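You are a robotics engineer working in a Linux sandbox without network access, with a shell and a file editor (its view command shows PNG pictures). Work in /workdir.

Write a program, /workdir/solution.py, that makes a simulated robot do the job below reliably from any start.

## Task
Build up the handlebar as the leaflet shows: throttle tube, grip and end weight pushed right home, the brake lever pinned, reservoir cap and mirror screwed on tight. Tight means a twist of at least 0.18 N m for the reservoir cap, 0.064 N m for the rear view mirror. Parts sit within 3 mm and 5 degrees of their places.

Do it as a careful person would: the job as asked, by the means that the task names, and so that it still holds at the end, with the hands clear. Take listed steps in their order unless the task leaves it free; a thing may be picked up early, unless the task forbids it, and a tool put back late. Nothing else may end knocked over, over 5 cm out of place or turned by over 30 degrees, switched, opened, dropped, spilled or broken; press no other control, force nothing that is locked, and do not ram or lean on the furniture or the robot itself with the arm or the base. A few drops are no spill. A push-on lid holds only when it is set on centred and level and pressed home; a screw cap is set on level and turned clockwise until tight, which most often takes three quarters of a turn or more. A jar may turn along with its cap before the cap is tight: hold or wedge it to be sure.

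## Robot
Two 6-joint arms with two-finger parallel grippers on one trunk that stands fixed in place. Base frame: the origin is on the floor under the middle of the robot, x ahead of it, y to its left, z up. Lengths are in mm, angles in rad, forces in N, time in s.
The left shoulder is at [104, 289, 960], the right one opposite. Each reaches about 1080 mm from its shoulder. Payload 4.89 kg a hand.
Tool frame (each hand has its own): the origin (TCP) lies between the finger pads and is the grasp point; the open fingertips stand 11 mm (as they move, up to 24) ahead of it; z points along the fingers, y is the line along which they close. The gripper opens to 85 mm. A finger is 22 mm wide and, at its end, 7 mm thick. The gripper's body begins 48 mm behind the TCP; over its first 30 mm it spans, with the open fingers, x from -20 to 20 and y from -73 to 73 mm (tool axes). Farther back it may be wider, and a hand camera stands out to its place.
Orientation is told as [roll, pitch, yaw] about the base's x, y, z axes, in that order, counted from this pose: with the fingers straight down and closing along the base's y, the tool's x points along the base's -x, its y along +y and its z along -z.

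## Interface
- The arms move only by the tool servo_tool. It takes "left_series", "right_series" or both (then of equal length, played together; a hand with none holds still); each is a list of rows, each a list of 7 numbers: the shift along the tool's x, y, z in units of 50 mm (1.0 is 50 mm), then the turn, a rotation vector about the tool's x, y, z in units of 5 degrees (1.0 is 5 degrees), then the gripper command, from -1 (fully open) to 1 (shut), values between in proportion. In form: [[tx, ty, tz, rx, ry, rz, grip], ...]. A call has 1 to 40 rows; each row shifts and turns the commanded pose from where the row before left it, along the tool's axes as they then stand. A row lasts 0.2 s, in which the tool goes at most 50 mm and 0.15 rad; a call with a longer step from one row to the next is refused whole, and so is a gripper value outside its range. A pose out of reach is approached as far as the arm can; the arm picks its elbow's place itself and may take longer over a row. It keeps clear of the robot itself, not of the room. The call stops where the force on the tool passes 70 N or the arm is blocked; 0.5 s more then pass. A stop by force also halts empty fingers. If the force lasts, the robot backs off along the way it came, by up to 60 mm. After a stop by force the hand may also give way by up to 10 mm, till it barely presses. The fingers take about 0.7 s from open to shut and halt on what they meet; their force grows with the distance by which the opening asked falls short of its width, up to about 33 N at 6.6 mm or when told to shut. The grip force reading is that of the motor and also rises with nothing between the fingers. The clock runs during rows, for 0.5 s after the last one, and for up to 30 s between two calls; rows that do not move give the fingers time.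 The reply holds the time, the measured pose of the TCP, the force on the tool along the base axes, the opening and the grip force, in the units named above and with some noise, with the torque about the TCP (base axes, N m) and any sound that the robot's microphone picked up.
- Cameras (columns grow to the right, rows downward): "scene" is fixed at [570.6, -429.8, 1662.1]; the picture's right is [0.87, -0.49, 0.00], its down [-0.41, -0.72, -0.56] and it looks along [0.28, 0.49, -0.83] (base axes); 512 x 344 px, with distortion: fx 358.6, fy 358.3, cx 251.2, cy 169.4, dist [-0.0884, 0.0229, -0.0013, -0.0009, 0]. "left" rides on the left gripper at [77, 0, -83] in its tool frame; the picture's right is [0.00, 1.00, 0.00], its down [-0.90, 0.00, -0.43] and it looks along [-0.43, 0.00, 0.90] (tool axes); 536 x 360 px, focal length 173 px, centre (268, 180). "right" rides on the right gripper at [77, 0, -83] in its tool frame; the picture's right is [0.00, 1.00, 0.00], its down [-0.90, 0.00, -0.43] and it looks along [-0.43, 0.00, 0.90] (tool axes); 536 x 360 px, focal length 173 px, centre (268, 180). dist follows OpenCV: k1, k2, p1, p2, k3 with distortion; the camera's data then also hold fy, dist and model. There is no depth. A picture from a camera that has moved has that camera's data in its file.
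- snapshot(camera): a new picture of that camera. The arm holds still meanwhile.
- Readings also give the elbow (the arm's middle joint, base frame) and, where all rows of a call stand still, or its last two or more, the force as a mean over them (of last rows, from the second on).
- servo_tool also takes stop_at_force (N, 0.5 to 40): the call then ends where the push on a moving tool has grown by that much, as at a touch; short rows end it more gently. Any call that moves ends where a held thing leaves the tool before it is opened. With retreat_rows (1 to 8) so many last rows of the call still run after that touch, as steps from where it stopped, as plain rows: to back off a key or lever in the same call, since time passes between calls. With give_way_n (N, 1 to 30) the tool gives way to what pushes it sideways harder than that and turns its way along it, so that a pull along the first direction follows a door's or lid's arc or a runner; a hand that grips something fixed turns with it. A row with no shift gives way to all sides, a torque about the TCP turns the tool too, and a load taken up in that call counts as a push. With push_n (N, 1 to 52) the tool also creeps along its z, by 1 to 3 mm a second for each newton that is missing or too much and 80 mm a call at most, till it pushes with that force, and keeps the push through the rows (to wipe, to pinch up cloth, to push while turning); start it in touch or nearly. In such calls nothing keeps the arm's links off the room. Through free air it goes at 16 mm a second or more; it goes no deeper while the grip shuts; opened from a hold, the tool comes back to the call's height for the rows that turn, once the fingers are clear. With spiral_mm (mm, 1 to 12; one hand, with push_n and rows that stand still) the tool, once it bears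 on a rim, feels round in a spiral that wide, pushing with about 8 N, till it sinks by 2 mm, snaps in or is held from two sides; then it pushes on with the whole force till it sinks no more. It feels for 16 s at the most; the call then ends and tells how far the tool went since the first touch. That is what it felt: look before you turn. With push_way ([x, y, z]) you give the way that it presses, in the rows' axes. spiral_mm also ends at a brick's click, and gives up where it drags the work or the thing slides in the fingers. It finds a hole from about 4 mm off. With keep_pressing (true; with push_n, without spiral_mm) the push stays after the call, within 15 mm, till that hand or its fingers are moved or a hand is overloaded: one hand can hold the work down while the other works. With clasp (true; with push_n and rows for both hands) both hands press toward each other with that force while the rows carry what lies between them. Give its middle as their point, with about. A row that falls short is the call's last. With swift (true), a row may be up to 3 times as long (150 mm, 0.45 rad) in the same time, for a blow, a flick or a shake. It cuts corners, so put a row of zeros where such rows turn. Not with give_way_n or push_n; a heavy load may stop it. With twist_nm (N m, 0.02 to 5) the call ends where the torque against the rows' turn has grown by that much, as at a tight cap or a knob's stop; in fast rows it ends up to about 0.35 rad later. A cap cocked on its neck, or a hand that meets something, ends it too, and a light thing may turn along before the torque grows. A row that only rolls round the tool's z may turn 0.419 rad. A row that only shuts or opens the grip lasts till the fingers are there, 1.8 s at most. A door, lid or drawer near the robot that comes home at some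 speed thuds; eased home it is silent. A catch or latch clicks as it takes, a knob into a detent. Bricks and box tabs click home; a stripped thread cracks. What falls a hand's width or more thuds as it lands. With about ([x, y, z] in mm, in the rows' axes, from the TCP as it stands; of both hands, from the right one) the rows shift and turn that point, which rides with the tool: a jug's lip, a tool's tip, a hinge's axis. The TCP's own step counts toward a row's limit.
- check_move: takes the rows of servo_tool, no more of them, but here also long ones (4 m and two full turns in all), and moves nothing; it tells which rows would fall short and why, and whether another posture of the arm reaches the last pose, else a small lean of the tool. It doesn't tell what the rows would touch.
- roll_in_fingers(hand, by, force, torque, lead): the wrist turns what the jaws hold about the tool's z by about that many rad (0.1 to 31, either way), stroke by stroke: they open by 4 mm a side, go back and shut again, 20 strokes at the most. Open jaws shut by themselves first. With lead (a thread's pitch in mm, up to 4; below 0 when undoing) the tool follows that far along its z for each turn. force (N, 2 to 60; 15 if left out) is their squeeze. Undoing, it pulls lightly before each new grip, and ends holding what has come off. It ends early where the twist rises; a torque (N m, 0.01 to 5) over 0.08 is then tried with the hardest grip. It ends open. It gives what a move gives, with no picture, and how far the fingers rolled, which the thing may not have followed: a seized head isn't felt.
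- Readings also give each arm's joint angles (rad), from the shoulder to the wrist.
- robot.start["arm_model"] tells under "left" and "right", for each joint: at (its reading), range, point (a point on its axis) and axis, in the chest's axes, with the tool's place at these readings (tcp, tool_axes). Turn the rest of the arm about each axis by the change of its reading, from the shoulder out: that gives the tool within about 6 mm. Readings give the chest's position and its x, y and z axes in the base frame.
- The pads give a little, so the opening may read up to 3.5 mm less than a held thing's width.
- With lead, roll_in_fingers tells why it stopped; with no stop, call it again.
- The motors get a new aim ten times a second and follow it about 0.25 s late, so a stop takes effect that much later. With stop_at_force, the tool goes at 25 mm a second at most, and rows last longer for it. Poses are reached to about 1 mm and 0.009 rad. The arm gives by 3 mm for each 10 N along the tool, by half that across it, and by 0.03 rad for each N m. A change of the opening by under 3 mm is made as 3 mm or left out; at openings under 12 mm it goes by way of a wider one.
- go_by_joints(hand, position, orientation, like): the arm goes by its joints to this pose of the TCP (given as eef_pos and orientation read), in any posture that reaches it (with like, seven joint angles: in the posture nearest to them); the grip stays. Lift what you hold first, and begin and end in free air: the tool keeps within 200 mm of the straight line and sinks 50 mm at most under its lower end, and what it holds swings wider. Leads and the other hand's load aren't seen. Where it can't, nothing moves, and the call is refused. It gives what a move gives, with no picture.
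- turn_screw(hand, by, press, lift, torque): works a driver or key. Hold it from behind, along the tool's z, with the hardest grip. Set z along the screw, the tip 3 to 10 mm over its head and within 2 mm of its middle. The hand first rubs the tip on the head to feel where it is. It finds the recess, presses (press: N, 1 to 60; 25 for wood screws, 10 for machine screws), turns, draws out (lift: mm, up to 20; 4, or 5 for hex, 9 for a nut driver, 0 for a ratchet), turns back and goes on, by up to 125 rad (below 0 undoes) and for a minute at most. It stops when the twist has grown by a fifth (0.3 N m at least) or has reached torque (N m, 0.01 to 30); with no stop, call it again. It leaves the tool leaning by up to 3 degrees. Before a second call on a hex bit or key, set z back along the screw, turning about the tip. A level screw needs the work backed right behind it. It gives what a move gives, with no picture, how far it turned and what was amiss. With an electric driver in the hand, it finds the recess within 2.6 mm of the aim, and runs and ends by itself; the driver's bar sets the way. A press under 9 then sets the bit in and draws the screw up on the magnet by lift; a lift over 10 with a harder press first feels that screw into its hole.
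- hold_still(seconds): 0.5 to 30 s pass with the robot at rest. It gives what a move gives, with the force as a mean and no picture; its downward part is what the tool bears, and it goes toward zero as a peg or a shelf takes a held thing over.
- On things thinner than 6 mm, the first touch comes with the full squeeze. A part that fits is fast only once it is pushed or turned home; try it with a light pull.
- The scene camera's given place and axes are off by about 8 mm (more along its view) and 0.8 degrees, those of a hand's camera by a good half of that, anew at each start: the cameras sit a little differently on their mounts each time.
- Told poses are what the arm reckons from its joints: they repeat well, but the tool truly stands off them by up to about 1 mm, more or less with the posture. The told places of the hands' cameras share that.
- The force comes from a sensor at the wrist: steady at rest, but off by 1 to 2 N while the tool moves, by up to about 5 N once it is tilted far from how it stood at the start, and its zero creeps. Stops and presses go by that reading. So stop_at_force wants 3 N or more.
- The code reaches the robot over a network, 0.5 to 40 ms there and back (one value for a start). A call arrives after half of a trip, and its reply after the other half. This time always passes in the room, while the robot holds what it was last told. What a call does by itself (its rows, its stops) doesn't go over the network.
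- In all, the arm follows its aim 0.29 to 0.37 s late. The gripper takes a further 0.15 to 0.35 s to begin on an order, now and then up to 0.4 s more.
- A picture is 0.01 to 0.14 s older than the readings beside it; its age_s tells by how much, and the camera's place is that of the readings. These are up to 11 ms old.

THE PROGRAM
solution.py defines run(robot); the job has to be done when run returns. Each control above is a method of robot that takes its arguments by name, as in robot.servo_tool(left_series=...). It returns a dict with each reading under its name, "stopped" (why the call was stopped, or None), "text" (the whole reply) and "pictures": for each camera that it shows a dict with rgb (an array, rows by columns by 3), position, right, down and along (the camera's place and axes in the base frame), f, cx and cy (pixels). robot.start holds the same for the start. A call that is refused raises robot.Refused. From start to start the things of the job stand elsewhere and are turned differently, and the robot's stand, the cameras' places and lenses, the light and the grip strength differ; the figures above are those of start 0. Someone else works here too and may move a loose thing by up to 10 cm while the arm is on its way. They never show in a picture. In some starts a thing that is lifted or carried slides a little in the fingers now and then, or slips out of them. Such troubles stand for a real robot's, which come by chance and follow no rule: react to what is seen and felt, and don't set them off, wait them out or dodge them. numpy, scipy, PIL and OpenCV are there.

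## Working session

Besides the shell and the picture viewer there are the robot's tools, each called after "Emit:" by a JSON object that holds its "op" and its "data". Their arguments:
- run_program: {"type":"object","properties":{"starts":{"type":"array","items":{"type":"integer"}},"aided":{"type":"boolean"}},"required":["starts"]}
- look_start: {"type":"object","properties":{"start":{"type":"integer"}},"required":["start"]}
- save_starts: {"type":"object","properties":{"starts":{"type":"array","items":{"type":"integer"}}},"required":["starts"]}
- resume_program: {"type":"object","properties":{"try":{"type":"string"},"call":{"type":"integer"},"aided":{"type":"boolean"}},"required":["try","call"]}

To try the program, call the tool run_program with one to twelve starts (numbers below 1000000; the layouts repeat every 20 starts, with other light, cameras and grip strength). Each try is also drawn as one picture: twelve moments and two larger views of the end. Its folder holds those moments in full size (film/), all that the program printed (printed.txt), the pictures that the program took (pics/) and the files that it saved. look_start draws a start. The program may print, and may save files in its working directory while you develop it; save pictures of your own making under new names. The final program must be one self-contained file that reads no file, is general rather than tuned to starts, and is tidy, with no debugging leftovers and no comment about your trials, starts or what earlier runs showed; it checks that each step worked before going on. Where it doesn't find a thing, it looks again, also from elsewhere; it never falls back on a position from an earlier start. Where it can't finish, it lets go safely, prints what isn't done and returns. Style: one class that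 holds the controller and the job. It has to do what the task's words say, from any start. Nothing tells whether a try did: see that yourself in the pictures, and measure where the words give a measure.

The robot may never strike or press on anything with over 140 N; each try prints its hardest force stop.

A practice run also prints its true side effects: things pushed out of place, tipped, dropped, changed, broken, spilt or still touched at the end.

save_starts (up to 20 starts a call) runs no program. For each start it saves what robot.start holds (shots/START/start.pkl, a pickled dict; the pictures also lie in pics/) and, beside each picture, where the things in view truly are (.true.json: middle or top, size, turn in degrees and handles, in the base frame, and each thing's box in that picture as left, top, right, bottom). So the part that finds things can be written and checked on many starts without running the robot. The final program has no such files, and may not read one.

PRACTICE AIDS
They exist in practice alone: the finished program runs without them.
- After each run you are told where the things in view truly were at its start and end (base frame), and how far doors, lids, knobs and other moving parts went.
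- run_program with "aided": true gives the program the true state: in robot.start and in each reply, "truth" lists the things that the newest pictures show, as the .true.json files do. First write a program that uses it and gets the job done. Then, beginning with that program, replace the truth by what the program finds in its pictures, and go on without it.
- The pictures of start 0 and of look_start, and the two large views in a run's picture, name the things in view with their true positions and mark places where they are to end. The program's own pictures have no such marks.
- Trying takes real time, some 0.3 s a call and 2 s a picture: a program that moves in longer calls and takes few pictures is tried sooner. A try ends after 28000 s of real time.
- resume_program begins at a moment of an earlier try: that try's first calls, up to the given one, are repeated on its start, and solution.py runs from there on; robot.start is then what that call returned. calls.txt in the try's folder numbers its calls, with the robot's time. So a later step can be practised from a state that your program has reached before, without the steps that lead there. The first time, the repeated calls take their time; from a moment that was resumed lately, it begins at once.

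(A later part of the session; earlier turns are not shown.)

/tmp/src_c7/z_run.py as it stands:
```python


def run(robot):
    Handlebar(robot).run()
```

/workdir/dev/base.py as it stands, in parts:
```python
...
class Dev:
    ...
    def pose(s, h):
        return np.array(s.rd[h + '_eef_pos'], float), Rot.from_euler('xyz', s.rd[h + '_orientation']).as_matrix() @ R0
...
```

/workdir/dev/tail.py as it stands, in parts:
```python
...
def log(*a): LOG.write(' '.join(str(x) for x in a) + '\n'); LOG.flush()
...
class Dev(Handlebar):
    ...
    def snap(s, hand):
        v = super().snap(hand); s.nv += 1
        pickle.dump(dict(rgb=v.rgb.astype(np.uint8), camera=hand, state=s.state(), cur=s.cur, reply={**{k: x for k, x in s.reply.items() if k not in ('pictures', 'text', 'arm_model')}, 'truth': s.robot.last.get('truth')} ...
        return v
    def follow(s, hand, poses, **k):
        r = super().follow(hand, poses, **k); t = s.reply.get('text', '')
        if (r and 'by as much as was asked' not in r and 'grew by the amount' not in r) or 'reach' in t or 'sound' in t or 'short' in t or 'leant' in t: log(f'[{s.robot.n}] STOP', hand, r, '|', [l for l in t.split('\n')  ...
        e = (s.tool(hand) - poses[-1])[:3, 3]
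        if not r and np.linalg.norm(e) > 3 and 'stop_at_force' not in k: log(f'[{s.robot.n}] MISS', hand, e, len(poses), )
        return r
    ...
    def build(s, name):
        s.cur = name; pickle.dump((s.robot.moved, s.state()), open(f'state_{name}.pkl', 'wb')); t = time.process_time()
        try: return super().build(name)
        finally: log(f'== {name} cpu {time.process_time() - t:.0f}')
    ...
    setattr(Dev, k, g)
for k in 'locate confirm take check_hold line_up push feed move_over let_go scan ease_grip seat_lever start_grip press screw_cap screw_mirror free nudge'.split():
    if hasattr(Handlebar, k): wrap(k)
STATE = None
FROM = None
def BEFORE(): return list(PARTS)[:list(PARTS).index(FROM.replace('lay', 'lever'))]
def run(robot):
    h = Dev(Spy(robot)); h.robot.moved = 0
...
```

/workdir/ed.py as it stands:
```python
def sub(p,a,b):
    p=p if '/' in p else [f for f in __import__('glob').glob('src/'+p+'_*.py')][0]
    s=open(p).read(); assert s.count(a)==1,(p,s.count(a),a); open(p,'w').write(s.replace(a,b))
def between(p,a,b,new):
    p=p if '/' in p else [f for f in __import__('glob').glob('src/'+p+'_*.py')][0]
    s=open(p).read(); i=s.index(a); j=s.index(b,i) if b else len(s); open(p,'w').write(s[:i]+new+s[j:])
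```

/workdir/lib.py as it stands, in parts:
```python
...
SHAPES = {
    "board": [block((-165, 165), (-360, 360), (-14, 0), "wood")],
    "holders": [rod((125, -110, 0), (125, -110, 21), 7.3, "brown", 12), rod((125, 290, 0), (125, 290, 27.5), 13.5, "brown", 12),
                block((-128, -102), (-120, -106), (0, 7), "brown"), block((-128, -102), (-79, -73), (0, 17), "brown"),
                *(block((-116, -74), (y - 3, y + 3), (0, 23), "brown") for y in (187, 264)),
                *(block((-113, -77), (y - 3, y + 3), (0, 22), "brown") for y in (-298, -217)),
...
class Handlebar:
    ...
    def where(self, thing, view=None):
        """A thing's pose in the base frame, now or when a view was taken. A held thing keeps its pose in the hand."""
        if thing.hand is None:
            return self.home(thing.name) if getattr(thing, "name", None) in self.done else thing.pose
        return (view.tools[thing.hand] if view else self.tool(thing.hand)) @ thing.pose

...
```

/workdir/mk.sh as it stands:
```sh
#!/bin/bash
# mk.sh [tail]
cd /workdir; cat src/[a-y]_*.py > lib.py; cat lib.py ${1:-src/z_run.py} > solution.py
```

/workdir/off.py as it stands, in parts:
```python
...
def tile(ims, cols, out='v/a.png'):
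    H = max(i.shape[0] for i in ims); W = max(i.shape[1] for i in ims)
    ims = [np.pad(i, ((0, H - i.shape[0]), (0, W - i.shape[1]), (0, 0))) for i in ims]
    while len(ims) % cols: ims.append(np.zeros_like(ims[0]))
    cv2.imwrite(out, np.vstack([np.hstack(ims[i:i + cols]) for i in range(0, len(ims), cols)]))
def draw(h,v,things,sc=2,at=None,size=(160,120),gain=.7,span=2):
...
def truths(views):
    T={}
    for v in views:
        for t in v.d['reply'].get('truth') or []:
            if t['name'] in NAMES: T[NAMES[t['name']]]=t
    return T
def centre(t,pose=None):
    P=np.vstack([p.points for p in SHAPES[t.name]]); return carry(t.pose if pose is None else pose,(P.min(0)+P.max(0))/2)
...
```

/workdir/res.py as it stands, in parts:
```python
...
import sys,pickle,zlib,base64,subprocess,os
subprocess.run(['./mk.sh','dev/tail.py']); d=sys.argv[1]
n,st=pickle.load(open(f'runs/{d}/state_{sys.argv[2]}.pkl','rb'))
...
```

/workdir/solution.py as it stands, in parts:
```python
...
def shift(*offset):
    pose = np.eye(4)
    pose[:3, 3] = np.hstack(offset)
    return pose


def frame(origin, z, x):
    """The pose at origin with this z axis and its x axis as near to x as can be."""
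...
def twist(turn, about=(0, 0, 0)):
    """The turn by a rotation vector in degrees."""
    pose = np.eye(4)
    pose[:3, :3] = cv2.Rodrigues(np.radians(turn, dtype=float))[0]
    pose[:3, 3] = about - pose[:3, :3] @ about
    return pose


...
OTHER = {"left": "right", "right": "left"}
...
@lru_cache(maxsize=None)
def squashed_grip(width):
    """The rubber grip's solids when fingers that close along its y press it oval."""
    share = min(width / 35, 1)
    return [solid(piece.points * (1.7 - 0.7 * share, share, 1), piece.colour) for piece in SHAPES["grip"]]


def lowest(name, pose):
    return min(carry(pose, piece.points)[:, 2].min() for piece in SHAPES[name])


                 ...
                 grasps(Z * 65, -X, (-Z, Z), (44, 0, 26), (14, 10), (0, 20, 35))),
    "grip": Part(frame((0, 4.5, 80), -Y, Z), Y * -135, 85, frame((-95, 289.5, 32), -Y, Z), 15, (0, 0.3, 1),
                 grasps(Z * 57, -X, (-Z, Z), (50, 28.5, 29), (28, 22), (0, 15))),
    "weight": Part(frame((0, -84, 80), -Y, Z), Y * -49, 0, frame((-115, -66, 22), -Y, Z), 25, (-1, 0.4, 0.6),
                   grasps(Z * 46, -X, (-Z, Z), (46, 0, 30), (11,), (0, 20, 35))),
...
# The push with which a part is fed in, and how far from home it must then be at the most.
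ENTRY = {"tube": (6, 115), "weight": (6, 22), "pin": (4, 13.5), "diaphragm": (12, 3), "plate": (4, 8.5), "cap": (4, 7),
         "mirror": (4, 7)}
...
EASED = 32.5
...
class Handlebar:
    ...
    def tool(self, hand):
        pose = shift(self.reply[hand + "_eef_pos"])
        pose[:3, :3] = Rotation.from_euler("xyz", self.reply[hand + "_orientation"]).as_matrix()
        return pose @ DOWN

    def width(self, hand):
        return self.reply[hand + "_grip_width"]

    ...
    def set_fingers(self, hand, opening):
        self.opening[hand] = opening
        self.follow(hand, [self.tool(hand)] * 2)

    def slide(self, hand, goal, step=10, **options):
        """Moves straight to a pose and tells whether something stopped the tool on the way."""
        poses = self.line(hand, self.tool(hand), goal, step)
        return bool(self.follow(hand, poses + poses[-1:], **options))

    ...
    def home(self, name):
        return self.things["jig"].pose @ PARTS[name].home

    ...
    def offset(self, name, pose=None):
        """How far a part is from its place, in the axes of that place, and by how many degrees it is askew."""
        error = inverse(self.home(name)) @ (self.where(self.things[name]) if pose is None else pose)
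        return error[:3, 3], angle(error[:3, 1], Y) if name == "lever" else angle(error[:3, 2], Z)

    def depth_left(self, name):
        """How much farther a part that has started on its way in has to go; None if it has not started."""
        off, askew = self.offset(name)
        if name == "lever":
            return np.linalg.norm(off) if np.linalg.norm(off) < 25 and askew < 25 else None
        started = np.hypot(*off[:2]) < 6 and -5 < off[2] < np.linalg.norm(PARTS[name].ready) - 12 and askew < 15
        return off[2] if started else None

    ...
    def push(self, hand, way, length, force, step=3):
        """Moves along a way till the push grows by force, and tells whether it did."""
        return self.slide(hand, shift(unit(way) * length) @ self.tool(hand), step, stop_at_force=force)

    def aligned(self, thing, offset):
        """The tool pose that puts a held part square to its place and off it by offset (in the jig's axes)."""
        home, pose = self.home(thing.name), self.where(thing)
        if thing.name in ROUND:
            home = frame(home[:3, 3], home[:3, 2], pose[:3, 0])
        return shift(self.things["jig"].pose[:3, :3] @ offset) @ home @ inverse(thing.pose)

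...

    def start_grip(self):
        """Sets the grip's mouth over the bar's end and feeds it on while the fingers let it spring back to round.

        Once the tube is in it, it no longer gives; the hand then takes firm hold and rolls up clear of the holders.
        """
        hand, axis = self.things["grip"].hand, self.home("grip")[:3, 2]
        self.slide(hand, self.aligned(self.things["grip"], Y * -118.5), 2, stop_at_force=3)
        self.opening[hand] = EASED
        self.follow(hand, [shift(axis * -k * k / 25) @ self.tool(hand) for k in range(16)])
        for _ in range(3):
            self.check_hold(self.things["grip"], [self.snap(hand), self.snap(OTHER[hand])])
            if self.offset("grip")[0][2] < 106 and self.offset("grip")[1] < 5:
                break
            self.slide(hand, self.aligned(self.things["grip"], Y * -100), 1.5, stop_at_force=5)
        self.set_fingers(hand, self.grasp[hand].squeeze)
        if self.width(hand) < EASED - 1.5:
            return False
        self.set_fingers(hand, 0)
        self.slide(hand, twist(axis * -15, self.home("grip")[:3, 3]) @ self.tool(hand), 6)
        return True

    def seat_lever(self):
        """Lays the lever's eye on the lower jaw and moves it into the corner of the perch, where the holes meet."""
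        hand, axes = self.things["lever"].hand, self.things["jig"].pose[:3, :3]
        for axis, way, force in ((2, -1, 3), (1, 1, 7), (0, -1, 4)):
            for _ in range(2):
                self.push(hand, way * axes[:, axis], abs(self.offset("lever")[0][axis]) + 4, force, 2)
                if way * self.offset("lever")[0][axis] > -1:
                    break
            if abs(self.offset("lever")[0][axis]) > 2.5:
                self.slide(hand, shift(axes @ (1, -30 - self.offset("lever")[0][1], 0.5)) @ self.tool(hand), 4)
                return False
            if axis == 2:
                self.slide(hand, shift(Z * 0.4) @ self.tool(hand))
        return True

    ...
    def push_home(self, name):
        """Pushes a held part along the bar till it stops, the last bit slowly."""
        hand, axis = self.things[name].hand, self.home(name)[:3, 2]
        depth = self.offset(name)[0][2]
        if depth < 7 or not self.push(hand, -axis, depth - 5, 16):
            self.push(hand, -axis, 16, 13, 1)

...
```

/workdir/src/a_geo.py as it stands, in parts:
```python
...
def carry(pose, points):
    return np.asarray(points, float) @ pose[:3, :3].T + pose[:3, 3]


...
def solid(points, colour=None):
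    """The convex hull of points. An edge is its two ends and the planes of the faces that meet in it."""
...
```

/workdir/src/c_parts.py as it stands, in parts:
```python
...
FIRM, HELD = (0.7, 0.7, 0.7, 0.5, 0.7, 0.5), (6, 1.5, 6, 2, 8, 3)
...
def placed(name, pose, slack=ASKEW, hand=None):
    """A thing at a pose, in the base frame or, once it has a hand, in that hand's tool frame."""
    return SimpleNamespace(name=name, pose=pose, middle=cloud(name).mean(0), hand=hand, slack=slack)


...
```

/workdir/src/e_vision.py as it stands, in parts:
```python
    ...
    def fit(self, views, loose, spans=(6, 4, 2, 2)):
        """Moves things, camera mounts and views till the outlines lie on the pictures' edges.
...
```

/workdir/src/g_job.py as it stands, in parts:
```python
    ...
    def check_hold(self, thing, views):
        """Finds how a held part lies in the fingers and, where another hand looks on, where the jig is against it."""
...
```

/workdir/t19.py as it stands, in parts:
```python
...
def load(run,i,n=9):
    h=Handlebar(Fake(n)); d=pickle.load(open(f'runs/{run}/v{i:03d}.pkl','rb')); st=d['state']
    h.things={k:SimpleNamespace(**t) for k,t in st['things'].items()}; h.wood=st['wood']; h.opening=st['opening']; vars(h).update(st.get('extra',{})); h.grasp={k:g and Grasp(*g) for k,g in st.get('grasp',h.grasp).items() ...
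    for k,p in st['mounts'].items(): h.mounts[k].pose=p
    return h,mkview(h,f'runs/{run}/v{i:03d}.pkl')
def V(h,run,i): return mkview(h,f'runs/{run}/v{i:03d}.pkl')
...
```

Emit:
{"op": "run_program", "data": {"starts": [17,7,16,0,18], "aided": true}}

```text
start 17: the program ran to its end; ended at 1153 s after 483 calls; force stops 0; side effects: none; picture: runs/047_start17/film.png
truly, at the start (base frame, mm): throttle tube middle [709.0, -87.0, 782.0], turned -39.0 degrees; rubber grip middle [709.0, 401.0, 786.0], turned -119.0 degrees; bar end weight middle [689.0, 74.0, 776.0], turned -93.0 degrees; brake lever middle [911.0, -65.0, 770.0], turned -90.0 degrees; pivot pin middle [962.0, 12.0, 760.0], turned 13.0 degrees; rubber diaphragm middle [858.0, 494.0, 760.0], turned -73.0 degrees; diaphragm plate middle [932.0, 330.0, 759.0], turned 178.0 degrees; reservoir cap middle [842.0, 380.0, 763.0], turned 90.0 degrees; rear view mirror middle [929.0, 465.0, 835.0], turned -90.0 degrees; handlebar middle [819.0, 196.0, 812.0], turned -90.0 degrees
truly, at the end (base frame, mm): rubber grip middle [803.0, 114.0, 833.0], turned 0.0 degrees; bar end weight middle [803.0, 55.0, 833.0], turned 90.0 degrees; brake lever middle [854.0, 150.0, 832.0], turned -90.0 degrees; pivot pin middle [843.0, 220.0, 839.0], turned -65.0 degrees; reservoir cap middle [847.0, 280.0, 871.0], turned 31.0 degrees; rear view mirror middle [803.0, 249.0, 937.0], turned -90.0 degrees
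Trying anew: the left hand did not get where it was sent (stopped in row 5 (left hand): the held thing left the tool; the commanded pose is now the measured one).

start 7: the program ran to its end; ended at 1422 s after 635 calls; force stops 0; side effects: none; picture: runs/047_start7/film.png
truly, at the start (base frame, mm): throttle tube middle [709.0, -388.0, 782.0], turned -33.0 degrees; rubber grip middle [709.0, 100.0, 786.0], turned -122.0 degrees; bar end weight middle [689.0, -226.0, 776.0], turned -92.0 degrees; brake lever middle [911.0, -365.0, 770.0], turned -90.0 degrees; pivot pin middle [939.0, -212.0, 760.0], turned -54.0 degrees; rubber diaphragm middle [718.0, 237.0, 755.0], turned -115.0 degrees; diaphragm plate middle [876.0, 195.0, 759.0], turned -170.0 degrees; reservoir cap middle [869.0, 95.0, 763.0], turned -90.0 degrees; rear view mirror middle [929.0, 165.0, 835.0], turned -90.0 degrees
truly, at the end (base frame, mm): rubber grip middle [803.0, -186.0, 833.0], turned 118.0 degrees; bar end weight middle [803.0, -244.0, 833.0], turned 90.0 degrees; brake lever middle [853.0, -150.0, 832.0], turned -91.0 degrees; pivot pin middle [843.0, -79.0, 839.0], turned -147.0 degrees; reservoir cap middle [848.0, -20.0, 871.0], turned -119.0 degrees; rear view mirror middle [803.0, -51.0, 937.0], turned -89.0 degrees

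start 16: the program ran to its end; ended at 656 s after 285 calls; force stops 0; side effects: none; picture: runs/047_start16/film.png
truly, at the start (base frame, mm): throttle tube middle [709.0, -338.0, 782.0], turned -33.0 degrees; rubber grip middle [709.0, 150.0, 786.0], turned -122.0 degrees; bar end weight middle [689.0, -176.0, 776.0], turned -92.0 degrees; brake lever middle [911.0, -315.0, 770.0], turned -90.0 degrees; pivot pin middle [913.0, -107.0, 760.0], turned 40.0 degrees; rubber diaphragm middle [694.0, 274.0, 760.0], turned 112.0 degrees; diaphragm plate middle [774.0, 293.0, 748.0], turned -168.0 degrees; reservoir cap middle [869.0, 145.0, 763.0], turned -90.0 degrees; rear view mirror middle [929.0, 215.0, 835.0], turned -90.0 degrees
truly, at the end (base frame, mm): throttle tube middle [804.0, -133.0, 833.0], turned 180.0 degrees; rubber grip middle [804.0, -136.0, 833.0], turned 0.0 degrees; bar end weight middle [804.0, -194.0, 833.0], turned 103.0 degrees; brake lever middle [896.0, -272.0, 768.0], turned -90.0 degrees; pivot pin middle [689.0, -16.0, 760.0], turned 0.0 degrees; rubber diaphragm middle [694.0, 274.0, 760.0], turned 112.0 degrees; diaphragm plate middle [774.0, 293.0, 748.0], turned -168.0 degrees; reservoir cap middle [869.0, 145.0, 763.0], turned -90.0 degrees; rear view mirror middle [929.0, 215.0, 835.0], turned -90.0 degrees
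Trying anew: the right hand did not get where it was sent (stopped in row 5 (right hand): the held thing left the tool; the commanded pose is now the measured one).
Trying anew: the lever is not in the right hand.
Trying anew: no hand can take the lever as it lies.
Trying anew: no hand can take the lever as it lies.
Trying anew: no hand can take the lever as it lies.
Trying anew: no hand can take the lever as it lies.
Trying anew: no hand can take the lever as it lies.
Trying anew: no hand can take the lever as it lies.
Trying anew: no hand can take the lever as it lies.
Trying anew: no hand can take the lever as it lies.
Stopped: the lever is not in its place. Not done: lever, pin, diaphragm, plate, cap, mirror.

start 0: the program ran to its end; ended at 1117 s after 470 calls; force stops 0; side effects: none; picture: runs/047_start0/film.png
truly, at the start (base frame, mm): throttle tube middle [709.0, -188.0, 782.0], turned -39.0 degrees; rubber grip middle [709.0, 300.0, 786.0], turned -119.0 degrees; bar end weight middle [689.0, -26.0, 776.0], turned -93.0 degrees; brake lever middle [911.0, -165.0, 770.0], turned -90.0 degrees; pivot pin middle [974.0, 21.0, 756.0], turned 57.0 degrees; rubber diaphragm middle [915.0, 468.0, 746.0], turned -140.0 degrees; diaphragm plate middle [793.0, 416.0, 759.0], turned -26.0 degrees; reservoir cap middle [835.0, 324.0, 763.0], turned -99.0 degrees; rear view mirror middle [929.0, 365.0, 835.0], turned -90.0 degrees
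truly, at the end (base frame, mm): rubber grip middle [807.0, 13.0, 833.0], turned 120.0 degrees; bar end weight middle [809.0, -46.0, 833.0], turned 91.0 degrees; brake lever middle [857.0, 49.0, 832.0], turned -90.0 degrees; pivot pin middle [846.0, 119.0, 839.0], turned 39.0 degrees; reservoir cap middle [849.0, 179.0, 871.0], turned -125.0 degrees; rear view mirror middle [805.0, 148.0, 937.0], turned -89.0 degrees

start 18: the program ran to its end; ended at 493 s after 264 calls; force stops 0; side effects: none; picture: runs/047_start18/film.png
truly, at the start (base frame, mm): throttle tube middle [709.0, -388.0, 782.0], turned -33.0 degrees; rubber grip middle [709.0, 100.0, 786.0], turned -121.0 degrees; bar end weight middle [689.0, -226.0, 776.0], turned -92.0 degrees; brake lever middle [911.0, -365.0, 770.0], turned -90.0 degrees; pivot pin middle [913.0, -178.0, 760.0], turned -59.0 degrees; rubber diaphragm middle [945.0, 71.0, 760.0], turned 172.0 degrees; diaphragm plate middle [631.0, 152.0, 753.0], turned -163.0 degrees; reservoir cap middle [869.0, 95.0, 763.0], turned -90.0 degrees; rear view mirror middle [929.0, 165.0, 835.0], turned -90.0 degrees
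truly, at the end (base frame, mm): throttle tube middle [804.0, -183.0, 834.0], turned -180.0 degrees; rubber grip middle [804.0, -285.0, 829.0], turned 177.0 degrees; bar end weight middle [689.0, -226.0, 776.0], turned -99.0 degrees; brake lever middle [911.0, -365.0, 770.0], turned -90.0 degrees; pivot pin middle [913.0, -178.0, 760.0], turned -59.0 degrees; rubber diaphragm middle [945.0, 71.0, 760.0], turned 172.0 degrees; diaphragm plate middle [630.0, 152.0, 753.0], turned -164.0 degrees; reservoir cap middle [869.0, 95.0, 763.0], turned -90.0 degrees; rear view mirror middle [929.0, 165.0, 835.0], turned -90.0 degrees
Stopped: the grip is not in its place. Not done: grip, weight, lever, pin, diaphragm, plate, cap, mirror.
```

```bash
cd /workdir; cat > l.sh <<'EOF'
#!/bin/bash
# l.sh run grep [cut] : short log
cd /workdir; grep -v '^  \|scan True\|confirm at\|^Traceback' runs/$1/log.txt | grep -E "${2:-.}" | grep -v 'let_go\| free \|move_over at' | sed -E 's/ +/ /g; s/\[ /[/g; s/\. / /g; s/\.\]/]/g; s/ \]/]/g; s/^\[[0-9]+ (v[0-9]+) [0-9]+s\]/\1/; s/; the commanded pose.*//; s/check_hold/hold/' | cut -c1-${3:-130}
EOF
chmod +x l.sh; ./l.sh 047_start18 ' grip |STOP|MISS' | head -24; echo; ./l.sh 047_start16 ' lever |STOP|MISS' | head -16; echo; ./l.sh 047_start17 'STOP|FAIL|MISS'
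```

```text
v27 grip locate at [-94.8 231.1 31.5] tilt 90 s.67/142,.76/143,.74/120 ERR [-0.1 0.6 -0.1] tilt 90
v30 grip take at [-95 230.1 32.5] tilt 91 s.56/146,.68/145,.60/122,.66/159,.59/171,.56/155 r w28.4 F[0.4 -0.2 1.2]
v31 grip hold at [-94.7 230.5 73.2] tilt 89 s.67/108 r w28.8 F[0.2 -0.3 -1.1] ERR [1.1 0.1 2.7] tilt 90
v33 grip hold off [-0.5 -0.1 134.2] 0.2 s.52/108,.30/47 r w28.8 F[-0.7 -1.2 0.5] ERR [-3.6 -0.7 2.5] tilt 90
v33 grip line_up off [0.3 -0.5 134.2] 0.2 s.52/108,.30/47 r w28.8 F[-0.6 -1.1 0.6]
v35 grip hold off [1.2 1.1 113.6] 13.7 s.32/106,.44/38 r w33.2 F[0 -2.4 0.1] ERR [-3.2 -0.7 1.4] tilt 95
v37 grip hold off [2 1.4 113.1] 12.5 s.38/113,.43/43 r w33.2 F[0.1 -2.6 1.3] ERR [-3.6 0.1 1.5] tilt 94
v39 grip hold off [1.5 4 112.8] 13.4 s.55/118,.29/47 r w33.7 F[-0.4 -0.4 0.8] ERR [-3.2 1.6 1.2] tilt 94
v39 grip start_grip True off [0.2 -0.5 110] 8.0 s.55/118,.29/47 r w34.1 F[0 -0.7 1.1]
v39 grip push True off [0.1 -0.2 108.3] 7.8 s.55/118,.29/47 r w34.1 F[0 -0.7 1.1]
v42 grip locate off [-0.6 -0.6 110.1] 9.6 s.70/124,.80/134,.75/131 ERR [-0.4 1.1 0.2] tilt 99
v43 grip confirm off [-0.7 -0.8 110.2] 9.5 s.70/124,.80/137,.75/129,.61/139 ERR [-0.3 1 0.2] tilt 99
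v44 grip confirm off [-0.4 -0.8 110.5] 9.6 s.68/123,.77/136,.75/129,.65/136,.57/156 ERR [-0.3 0.7 0.3] tilt 99
v45 grip confirm off [0.2 -1 111] 10.0 s.59/122,.72/136,.73/130,.68/134,.63/154,.63/151 ERR [-0.3 0.2 0.6] tilt 99
v45 grip take off [0.2 -1.1 111] 10.0 s.59/122,.72/136,.73/130,.68/134,.63/154,.63/151 r w34.3 F[-0.7 -2.2 -0.3]
v45 grip push True off [0.2 -1.2 110.6] 9.5 s.59/122,.72/136,.73/130,.68/134,.63/154,.63/151 r w34.3 F[-0.1 -1.5 0.2]
v48 grip locate off [-0.4 -0.9 109.6] 9.3 s.72/123,.79/138,.75/127 ERR [-0.4 0.4 0.4] tilt 99
v49 grip confirm off [-0.5 -1 109.7] 9.2 s.72/122,.79/138,.75/127,.63/139 ERR [-0.3 0.3 0.4] tilt 99
v50 grip confirm off [-0.3 -1 110] 9.3 s.71/123,.77/138,.75/128,.67/137,.57/156 ERR [-0.3 0 0.5] tilt 99
v51 grip confirm off [0 -1.2 110.5] 9.6 s.66/122,.72/138,.74/128,.71/136,.61/157,.61/151 ERR [-0.2 -0.4 0.5] tilt 99
v51 grip take off [0.2 -0.5 110.5] 9.6 s.66/122,.72/138,.74/128,.71/136,.61/157,.61/151 r w34.3 F[0.3 -0.6 0.3]
v51 grip push True off [0.1 -0.7 110.1] 9.4 s.66/122,.72/138,.74/128,.71/136,.61/157,.61/151 r w34.3 F[0.7 -0.7 0.2]
v54 grip locate off [-0.3 -0.9 109.2] 9.1 s.71/122,.79/137,.75/129 ERR [-0.2 0.7 0.6] tilt 99
v55 grip confirm off [-0.3 -0.9 109.4] 9.0 s.71/120,.79/139,.75/129,.73/137 ERR [-0.3 0.6 0.7] tilt 99

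[50] MISS left [-0.9 0.3 -2.9] 18
[76] MISS right [-3.2 0.6 -2.2] 18
[103] STOP right stopped in row 8 (right hand): the held thing left the tool
v70 lever locate at [107.2 -235.2 16.3] tilt 0 s.69/162,.57/170,.68/157 ERR [0.2 -0.5 -0.2] tilt 0
v73 lever take at [107.2 -235.5 16.6] tilt 0 s.69/160,.57/172,.67/157,.76/179,.74/200,.69/198 r w10.8 F[-1 -0.2 0.9]
v74 lever hold at [107.2 -235.6 56] tilt 0 s.67/136 r w10.8 F[-1.1 -0.4 -0.4] ERR [0.2 -0.9 -0.6] tilt 0
[203] STOP right stopped in row 5 (right hand): the held thing left the tool
v80 lever locate at [95.2 -197.9 16.7] tilt 2 s.68/168,.55/167,.66/153 ERR [1.2 -0.2 -0.8] tilt 2
v83 lever take at [94.4 -198.7 17.6] tilt 2 s.68/165,.56/171,.66/152,.76/174,.75/186,.72/191 r w10.8 F[-1.5 -0.7 0.5]
[226] STOP right stopped in row 6 (right hand): the held thing left the tool
v84 lever hold FAILED the lever is not in the right hand at [94.4 -198.8 57.5] tilt 2 s.68/165,.56/171,.66/152,.76/174,.75/186,.72
v90 lever locate at [91.5 -191.9 14.8] tilt 29 s.53/170,.76/170,.65/144 ERR [-0.5 -0.2 0.3] tilt 30
v90 lever move_over FAILED no hand can take the lever as it lies at [91.5 -191.9 14.8] tilt 29 s.53/170,.76/170,.65/144 ERR [-0.5 
v93 lever locate at [91.6 -192 15] tilt 30 s.52/170,.75/173,.63/139 ERR [-0.4 -0.3 0.5] tilt 30
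v93 lever move_over FAILED no hand can take the lever as it lies at [91.6 -192 15] tilt 30 s.52/170,.75/173,.63/139 ERR [-0.4 -0.3
v96 lever locate at [91.6 -192 15] tilt 29 s.52/173,.75/171,.66/142 ERR [-0.4 -0.3 0.4] tilt 30

[222] STOP left stopped in row 5 (left hand): the held thing left the tool
[285] STOP left stopped in row 3 (left hand): the held thing left the tool
```

```bash
cd /workdir && cat > t23.py <<'EOF'
exec(open('t19.py').read()); ims=[]
for run,i in (('047_start18',33),('046_start3',33),('047_start17',33)):
    h,v=load(run,i); a=V(h,run,i-1); t=h.things['grip']; h.check_hold(t,[a,v]); t=h.things['grip']; at=carry(h.where(t),(0,0,35))
    ims+=[draw(h,a,[t],2,at,(200,150),span=4),draw(h,v,[t],2,at,(200,150),span=4)]
tile([ims[k] for k in (0,2,4,1,3,5)],3)
EOF
python3 t23.py
```

```text
(no output)
```

View /workdir/v/a.png

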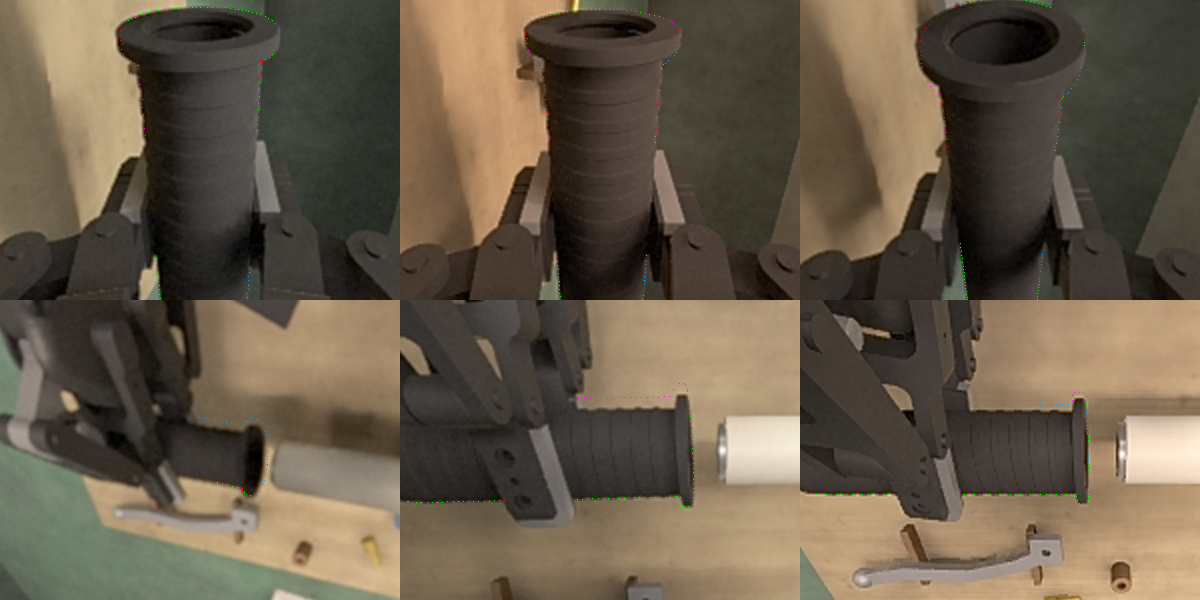

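```bash
cd /workdir && cat > t23.py <<'EOF'
exec(open('t19.py').read())
data=[]
for run,i in (('047_start18',33),('046_start3',33),('047_start17',33),('046_start12',33),('047_start0',33),('047_start7',33),('047_start16',33)):
    h,v=load(run,i); a=V(h,run,i-1); t=h.things['grip']
    if t.hand is None or v.camera==t.hand: print('skip',run); continue
    h.check_hold(t,[a,v]); data.append((h,[a,v],h.things['grip']))
for sx,sy in ((1.12,.82),(1.06,.86),(1.03,.86),(1,.82),(1,.86),(1,.9),(1,.95),(1,1),(.96,.9),(1.03,.9)):
    S=[solid(p.points*(sx,sy,1),p.colour) for p in SHAPES['grip']]; squashed_grip=lambda w:S; sc=[];E=[]
    for h,vs,t0 in data:
        t=placed('grip',t0.pose,HELD,t0.hand); h.fit(vs,[(t,HELD)],(5,4,3,2,2)); sc.append(t.scores); T=truths(vs)['grip']
        E.append(centre(t,h.where(t))-T['centre'])
    print(sx,sy,np.mean(sc,0),np.mean(E,0),np.std(E,0))
EOF
python3 t23.py
```

```text
1.12 0.82 [0.47 0.5 ] [-1.89  0.25  0.08] [1.15 0.7  1.1 ]
1.06 0.86 [0.54 0.57] [-0.69  0.1  -0.41] [0.67 0.68 0.89]
1.03 0.86 [0.55 0.61] [-0.59  0.13 -0.46] [0.57 0.68 0.84]
1 0.82 [0.45 0.59] [-0.95  0.35 -0.12] [0.97 0.65 0.94]
1 0.86 [0.55 0.61] [-0.53  0.17 -0.45] [0.51 0.67 0.8 ]
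1 0.9 [0.5  0.61] [ 0.23 -0.1  -0.85] [0.73 0.66 0.72]
1 0.95 [0.42 0.52] [ 1.61 -0.52 -2.1 ] [2.3  0.81 0.58]
1 1 [0.37 0.5 ] [ 1.75 -0.66 -2.46] [2.73 0.89 1.18]
0.96 0.9 [0.5  0.59] [ 0.21 -0.02 -0.81] [0.7  0.65 0.74]
1.03 0.9 [0.49 0.57] [ 0.23 -0.15 -0.9 ] [0.7  0.67 0.7 ]
```

```bash
cd /workdir && grep -B2 -A4 'STOP' <(./l.sh 047_start17 . 120) | head -9; echo; grep -B3 -A3 'STOP' <(./l.sh 047_start16 . 120) | head -7; for s in 17 7 0; do echo "# $s"; grep '^==' runs/047_start$s/log.txt | tr '\n' ' '; echo; ./l.sh 047_start$s 'locate|feed False|seat_lever|start_grip|press' 200 | awk '{print $2,$3,$4,$5,$6,$7,$8}' | grep -v 'locate at' | tr '\n' ';' | sed 's/locate off//g'; echo; done; grep '   F' runs/047_start0/log.txt | sed -E 's/ +/ /g' | tr '\n' ' '
```

```text
v80 pin take at [-111.6 -24.8 5.3] tilt 81 s.70/50,.76/50,.73/38,.77/25,.72/26,.61/27 l w12.8 F[0.3 0.1 -0.9]
v81 pin hold at [-111.1 -25.8 45.2] tilt 80 s.77/27 l w12.8 F[0.4 0.4 -1.3] ERR [-0.2 -0.2 0.1] tilt 80
[222] STOP left stopped in row 5 (left hand): the held thing left the tool
v87 pin locate at [-108.4 16.3 6] tilt 89 s.68/47,.72/51,.68/43 ERR [0.6 -0.1 -1] tilt 90
v90 pin take off [-146.9 -19.6 -63.9] 87.9 s.70/47,.71/50,.68/45,.62/37,.64/47,.63/53 l w12.8 F[1 0.8 1.9]
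v91 pin hold off [-146.8 -19.5 -23.8] 87.9 s.73/46 l w12.8 F[1.2 0.8 1.2] ERR [0.6 -0.2 -1] tilt 90
v93 pin hold off [0.1 -0.7 32.1] 0.3 s.63/38,.64/28 l w12.8 F[1.2 -0.2 0] ERR [-0.6 -0.2 -0.1] tilt 2
--
v105 diaphragm push False off [0.1 0.1 0.3] 0.2 s.42/70,.55/33 l w14.3 F[-0.5 -0.3 5.4]

v35 grip hold off [0.3 1.7 113.6] 15.5 s.41/106,.66/49 r w33.6 F[-1.5 -4.2 1.8] ERR [-1.3 -0.1 0.8] tilt 95
v37 grip hold off [0.1 0.5 113.6] 11.9 s.44/106,.67/63 r w33.6 F[-2 -0.8 2.4] ERR [-1.3 0.4 0.8] tilt 94
v39 grip hold off [-0.7 -0.4 110.6] 8.7 s.37/107,.67/65 r w33.6 F[-2.3 -0.4 1.4] ERR [-0.1 1 -0.3] tilt 93
[103] STOP right stopped in row 8 (right hand): the held thing left the tool
v39 grip start_grip True off [-2 -0.6 103.1] 1.9 s.37/107,.67/65 r w34.0 F[-1.8 0 2.5]
v39 grip push True off [-0.8 -0.1 54.9] 1.3 s.37/107,.67/65 r w34.0 F[-3.3 -0.1 2.5]
v42 grip locate off [-1.8 -0.3 56.6] 0.3 s.67/134,.82/138,.77/114 ERR [0.5 0.6 -0.3] tilt 90
# 17
== tube cpu 9 == grip cpu 13 == weight cpu 8 == lever cpu 10 == pin cpu 27 == diaphragm cpu 15 == plate cpu 7 == cap cpu 10 == mirror cpu 14 
tube  [-0.9 0.4 0.2] 0.3;grip start_grip True off [1.1 0.3 100.8];grip  [-1.2 -0 1.5] 0.4;weight  [1.2 -0.1 0.7] 3.4;lever seat_lever True off [-0.2 0.2 -2];lever  [0 -0.9 0.9] 2.2;pin  [0.2 0.4 -0.4] 0.1;diaphragm  [0.2 -0.1 -0.1] 0.2;plate  [1.1 0.7 -0.3] 1.3;cap  [0.3 -0.5 5.9] 0.2;cap  [1.2 0.1 -0.1] 0.5;mirror  [-1.5 0.1 3.9] 0.8;mirror  [1 0.4 0.2] 0.2;
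# 7
== tube cpu 8 == grip cpu 44 == weight cpu 7 == lever cpu 11 == pin cpu 14 == diaphragm cpu 29 == plate cpu 8 == cap cpu 10 == mirror cpu 12 
tube  [-0.6 -0.1 0.4] 0.1;grip start_grip True off [-0.6 -2.3 109.1];grip  [-0.4 0.3 107.5] 6.8;grip  [-0.5 -0.1 105.8] 6.1;grip  [-0.3 -0.1 103.9] 5.4;grip  [-0.2 -0.4 102.4] 4.7;grip  [-0.2 -0.5 101] 4.2;grip  [-0.3 -0.4 100.5] 4.2;grip  [0 -0.6 95.9] 3.5;grip  [-0.4 -0.7 90.3] 2.3;grip  [-1.4 -0.2 1.2] 0.1;weight  [0.4 -0.9 0.9] 2.4;lever seat_lever True off [-0.2 -0.3 -0.7];lever  [-0.2 -0.5 0.9] 2.2;pin  [0.6 -0 -0.8] 0.1;diaphragm feed False off [0.8 0.6 3.5];diaphragm  [0.9 0.3 -0.3] 0.4;plate  [0.7 -0.1 -0.4] 0.9;cap  [0.4 -0.4 5.3] 0.1;cap  [0.6 -0.3 0.3] 0.1;mirror  [-0.7 0.1 3.9] 0.4;mirror  [-0.4 0.1 0.1] 0.4;
# 0
== tube cpu 8 == grip cpu 22 == weight cpu 16 == lever cpu 8 == pin cpu 9 == diaphragm cpu 11 == plate cpu 8 == cap cpu 11 == mirror cpu 13 
tube  [-1.3 -0.6 0.2] 0.1;grip start_grip True off [-0.3 -2.9 113.6];grip start_grip True off [0.9 0.1 100.2];grip  [-1.6 -0.1 1.5] 0.4;weight  [0.5 -0.7 1] 2.6;lever seat_lever True off [-0.1 0.4 0.1];lever  [0.1 -0.6 0.8] 2.3;pin  [-0.1 -0.1 -0.2] 0.1;diaphragm  [1.3 -0.6 -0.3] 0.4;plate  [0 -0.2 0.1] 0.5;cap  [0.1 -0.3 5.8] 0.2;cap  [1.3 0.1 -0.4] 0.6;mirror  [-1.4 -0.1 3.9] 0.7;mirror  [-1.1 0 0.2] 0.5;
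 F [ 0.3 -0.6 1.5] [0.03, 0.12, -0.01]  F [ 2.2 -1.9 1.1] [-0.06, -0.27, 0.01]  F [-5.6 -3.2 0.6] [-0.13, 0.01, 0.01]  F [ 4.6 -2.7 0.4] [0.04, 0.05, 0.02]  F [7.7 1. 0.2] [0.06, 0.22, 0.01]  F [-3. 0.1 0.8] [-0.03, 0.33, -0.01]  F [5.6 0.2 0.9] [0.12, 0.06, 0.0]  F [-0.5 -0.8 0.8] [0.09, -0.07, 0.24] 
```

```bash
cd /workdir && ./l.sh 047_start0 ' grip |STOP' 120 | sed -n 4,24p; ./l.sh 047_start7 ' diaphragm |STOP' 120 | head -14
```

```text
v33 grip hold off [-1.4 -1.4 135] 0.2 s.48/124,.52/94 l w28.8 F[0.6 1.4 -0.9] ERR [-0.9 1.2 -0.6] tilt 90
v33 grip line_up off [-0.2 0.1 135.5] 0.2 s.48/124,.52/94 l w28.8 F[0.5 1.2 -1.3]
v35 grip hold off [-0.4 0.4 113.5] 20.7 s.44/118,.51/98 l w33.6 F[0.4 1 -1] ERR [-1.2 3.4 0.1] tilt 96
v37 grip hold off [-0.4 -0.5 115.3] 16.5 s.46/114,.77/99 l w33.6 F[0.5 1 -0.5] ERR [-0.6 0.7 -0.2] tilt 95
v39 grip hold off [-0.1 -1.1 115.1] 15.9 s.35/109,.78/105 l w33.6 F[-0.1 0.6 -0.8] ERR [-0.5 -0.2 -0.5] tilt 94
v39 grip start_grip True off [-0.3 -2.9 113.6] 12.5 s.35/109,.78/105 l w34.9 F[0.7 0.5 -1.7]
v39 grip push True off [-1.9 -2.9 112.1] 11.7 s.35/109,.78/105 l w34.9 F[1.4 -1 -1.1]
v42 grip locate at [5.5 -164.6 65] tilt 105 s.76/118,.80/134,.76/133 ERR [-0.1 0.2 -0.6] tilt 105
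v45 grip take off [1 -1.1 112.9] 17.0 s.61/118,.78/134,.69/134,.78/135,.74/162,.71/139 r w33.2 F[-1.3 0.2 1.7]
v46 grip hold off [7.4 -1 110.8] 13.5 s.76/125 r w33.6 F[-0.9 3.4 -11.7] ERR [-0.4 0.4 2.6] tilt 78
v48 grip hold off [-1.2 -1.8 133.3] 4.2 s.53/125,.48/73 r w32.8 F[-2.2 1.1 2.4] ERR [-0.4 0 -0.1] tilt 89
v50 grip hold off [-1.6 -0.3 134.8] 1.4 s.60/119,.65/80 r w34.4 F[-1.6 2 -0.6] ERR [0 -0.7 -1.3] tilt 89
v50 grip line_up off [-0.5 -0.7 135.1] 0.3 s.60/119,.65/80 r w34.4 F[-1.3 1.6 -1.2]
v52 grip hold off [1 0.8 109.5] 0.7 s.55/126,.76/75 r w34.4 F[-1.5 1.2 -0.2] ERR [0.1 -0.9 -0.9] tilt 90
v54 grip hold off [0.7 -0.1 99.5] 0.1 s.56/126,.74/75 r w34.4 F[-1.2 1.5 -0.4] ERR [0.3 -0.6 -0.7] tilt 90
v54 grip start_grip True off [0.9 0.1 100.2] 0.3 s.56/126,.74/75 r w34.4 F[-1.2 0.9 -0.6]
v54 grip push False off [1.4 0.6 4] 0.4 s.56/126,.74/75 r w34.4 F[-0.5 0 -0.1]
v54 grip push True off [1.1 0.5 1.1] 0.4 s.56/126,.74/75 r w34.4 F[-1.2 0.2 0.4]
v57 grip locate off [-1.6 -0.1 1.5] 0.4 s.76/123,.80/125,.85/100 ERR [0.3 0.3 -1] tilt 90
== grip cpu 22
[178] STOP right None | ["right hand out of reach, approached as far as the arm can: row 17 (row 17: the arm would meet 
v136 diaphragm locate at [-86.5 368.1 0.5] tilt 46 s.73/59,.73/69,.64/72 ERR [-0.2 -0.2 -0.7] tilt 45
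v139 diaphragm take at [-86.4 367.8 0.8] tilt 46 s.70/60,.71/72,.64/72,.58/61,.61/74,.55/69 l w13.3 F[-0.7 0.1 2.1]
v140 diaphragm hold at [-85.9 367.1 40.4] tilt 46 s.69/70 l w13.7 F[-0.1 -1.7 -0.7] ERR [0.4 -0.2 0.2] tilt 45
v140 diaphragm push True at [-115.7 109.8 6.3] tilt 0 s.69/70 l w13.7 F[0.4 -0.2 1]
v143 diaphragm locate at [-116.3 110.1 5.9] tilt 0 s.73/65,.74/73,.70/80 ERR [0 -0.2 -0.3] tilt 0
v146 diaphragm take at [-116.1 109.9 6] tilt 0 s.71/67,.75/73,.69/81,.79/59,.63/68,.57/63 r w13.7 F[-0.6 0.1 2.3]
v147 diaphragm hold at [-115.9 110.2 45.6] tilt 0 s.64/71 r w13.7 F[-0.8 0.2 -0.5] ERR [0.4 -0.1 0.4] tilt 1
v149 diaphragm hold off [-1.2 -0.6 27.9] 0.6 s.44/66,.48/30 r w13.7 F[-0.9 0.3 0] ERR [-0.8 -0 1.2] tilt 1
v149 diaphragm line_up off [0.2 0.5 26.7] 0.2 s.44/66,.48/30 r w13.7 F[-1.2 0.3 -0.1]
v149 diaphragm push True off [0.6 0.5 3.1] 0.1 s.44/66,.48/30 r w13.3 F[0.2 -0.1 1.8]
v149 diaphragm push False off [0.3 1.6 3.4] 0.2 s.44/66,.48/30 r w14.0 F[-2.6 -0.3 10.1]
v149 diaphragm push False off [-0.5 0.5 3.4] 0.2 s.44/66,.48/30 r w13.7 F[-1.3 0.4 10.2]
v149 diaphragm push False off [-0.2 -0.1 3.6] 0.2 s.44/66,.48/30 r w13.7 F[-1.7 0 11.1]
v149 diaphragm push False off [0.7 -0.2 3.3] 0.1 s.44/66,.48/30 r w13.7 F[-2.1 -0.3 10.2]
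```

```bash
cd /workdir && cat > /tmp/e.py <<'EOF'
from ed import *
between('b','def squashed_grip','def lowest','''def squashed_grip(width):
    """The rubber grip's solids when fingers that close along its y press it oval."""
    return [solid(piece.points * (1, min(width / 33.3, 1), 1), piece.colour) for piece in SHAPES["grip"]]


''')
sub('c','frame((0, 4.5, 80), -Y, Z), Y * -135','frame((0, 3.7, 80), -Y, Z), Y * -134')
sub('c','frame((0, -84, 80)','frame((0, -84.6, 80)')
sub('c','"diaphragm": (12, 3)','"diaphragm": (12, 5.5)')
sub('g','- 12 and askew < 15','- 12 and askew < 25')
between('g','    def start_grip','    def seat_lever','''    def straighten(self, name):
        """Turns a held part that has started along the bar square to it, about its leading end."""
        thing = self.things[name]
        self.slide(thing.hand, self.aligned(thing, Y * -self.offset(name)[0][2]), 2)

    def start_grip(self):
        """Hangs the grip's mouth on the bar's end, lets it spring back to round and works it onto the tube.

        Once the tube is in it, it no longer gives; the hand then takes firm hold and rolls up clear of the holders.
        """
        hand, axis = self.things["grip"].hand, self.home("grip")[:3, 2]
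        self.slide(hand, self.aligned(self.things["grip"], Y * -117.7), 2, stop_at_force=3)
        self.opening[hand] = EASED
        self.follow(hand, [shift(axis * -k * k / 50) @ self.tool(hand) for k in range(12)])
        for _ in range(5):
            self.check_hold(self.things["grip"], [self.snap(hand), self.snap(OTHER[hand])])
            self.straighten("grip")
            depth = self.offset("grip")[0][2]
            if depth < 106:
                break
            self.push(hand, -axis, 4.5 if depth > 114 else 12, 5, 1.5)
        self.set_fingers(hand, self.grasp[hand].squeeze)
        if self.width(hand) < EASED - 1.5:
            return False
        self.set_fingers(hand, 0)
        self.slide(hand, twist(axis * -15, self.home("grip")[:3, 3]) @ self.tool(hand), 6)
        return True

''')
sub('g','''        depth = self.offset(name)[0][2]
        if depth < 7 or''','''        if self.offset(name)[1] > 2:
            self.straighten(name)
        depth = self.offset(name)[0][2]
        if depth < 7 or''')
sub('dev/tail.py',"        s.cur = name; pickle.dump","        if name == TO: raise RuntimeError('dev stop')\n        s.cur = name; pickle.dump")
sub('dev/tail.py',"FROM = None\n","FROM = None\nTO = None\n")
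sub('dev/tail.py',"free nudge","free nudge straighten")
EOF
PYTHONPATH=. python3 /tmp/e.py; ./mk.sh dev/tail.py; echo 'TO="weight"' >> solution.py
```

```text
Traceback (most recent call last):
  File "/tmp/e.py", line 2, in <module>
    between('b','def squashed_grip','def lowest','''def squashed_grip(width):
    ~~~~~~~^^^^^^^^^^^^^^^^^^^^^^^^^^^^^^^^^^^^^^^^^^^^^^^^^^^^^^^^^^^^^^^^^^
        """The rubber grip's solids when fingers that close along its y press it oval."""
        ^^^^^^^^^^^^^^^^^^^^^^^^^^^^^^^^^^^^^^^^^^^^^^^^^^^^^^^^^^^^^^^^^^^^^^^^^^^^^^^^^
    ...<2 lines>...
    
    
    ''')
    ^^^^
  File "/workdir/ed.py", line 6, in between
    s=open(p).read(); i=s.index(a); j=s.index(b,i) if b else len(s); open(p,'w').write(s[:i]+new+s[j:])
                        ~~~~~~~^^^
ValueError: substring not found
```

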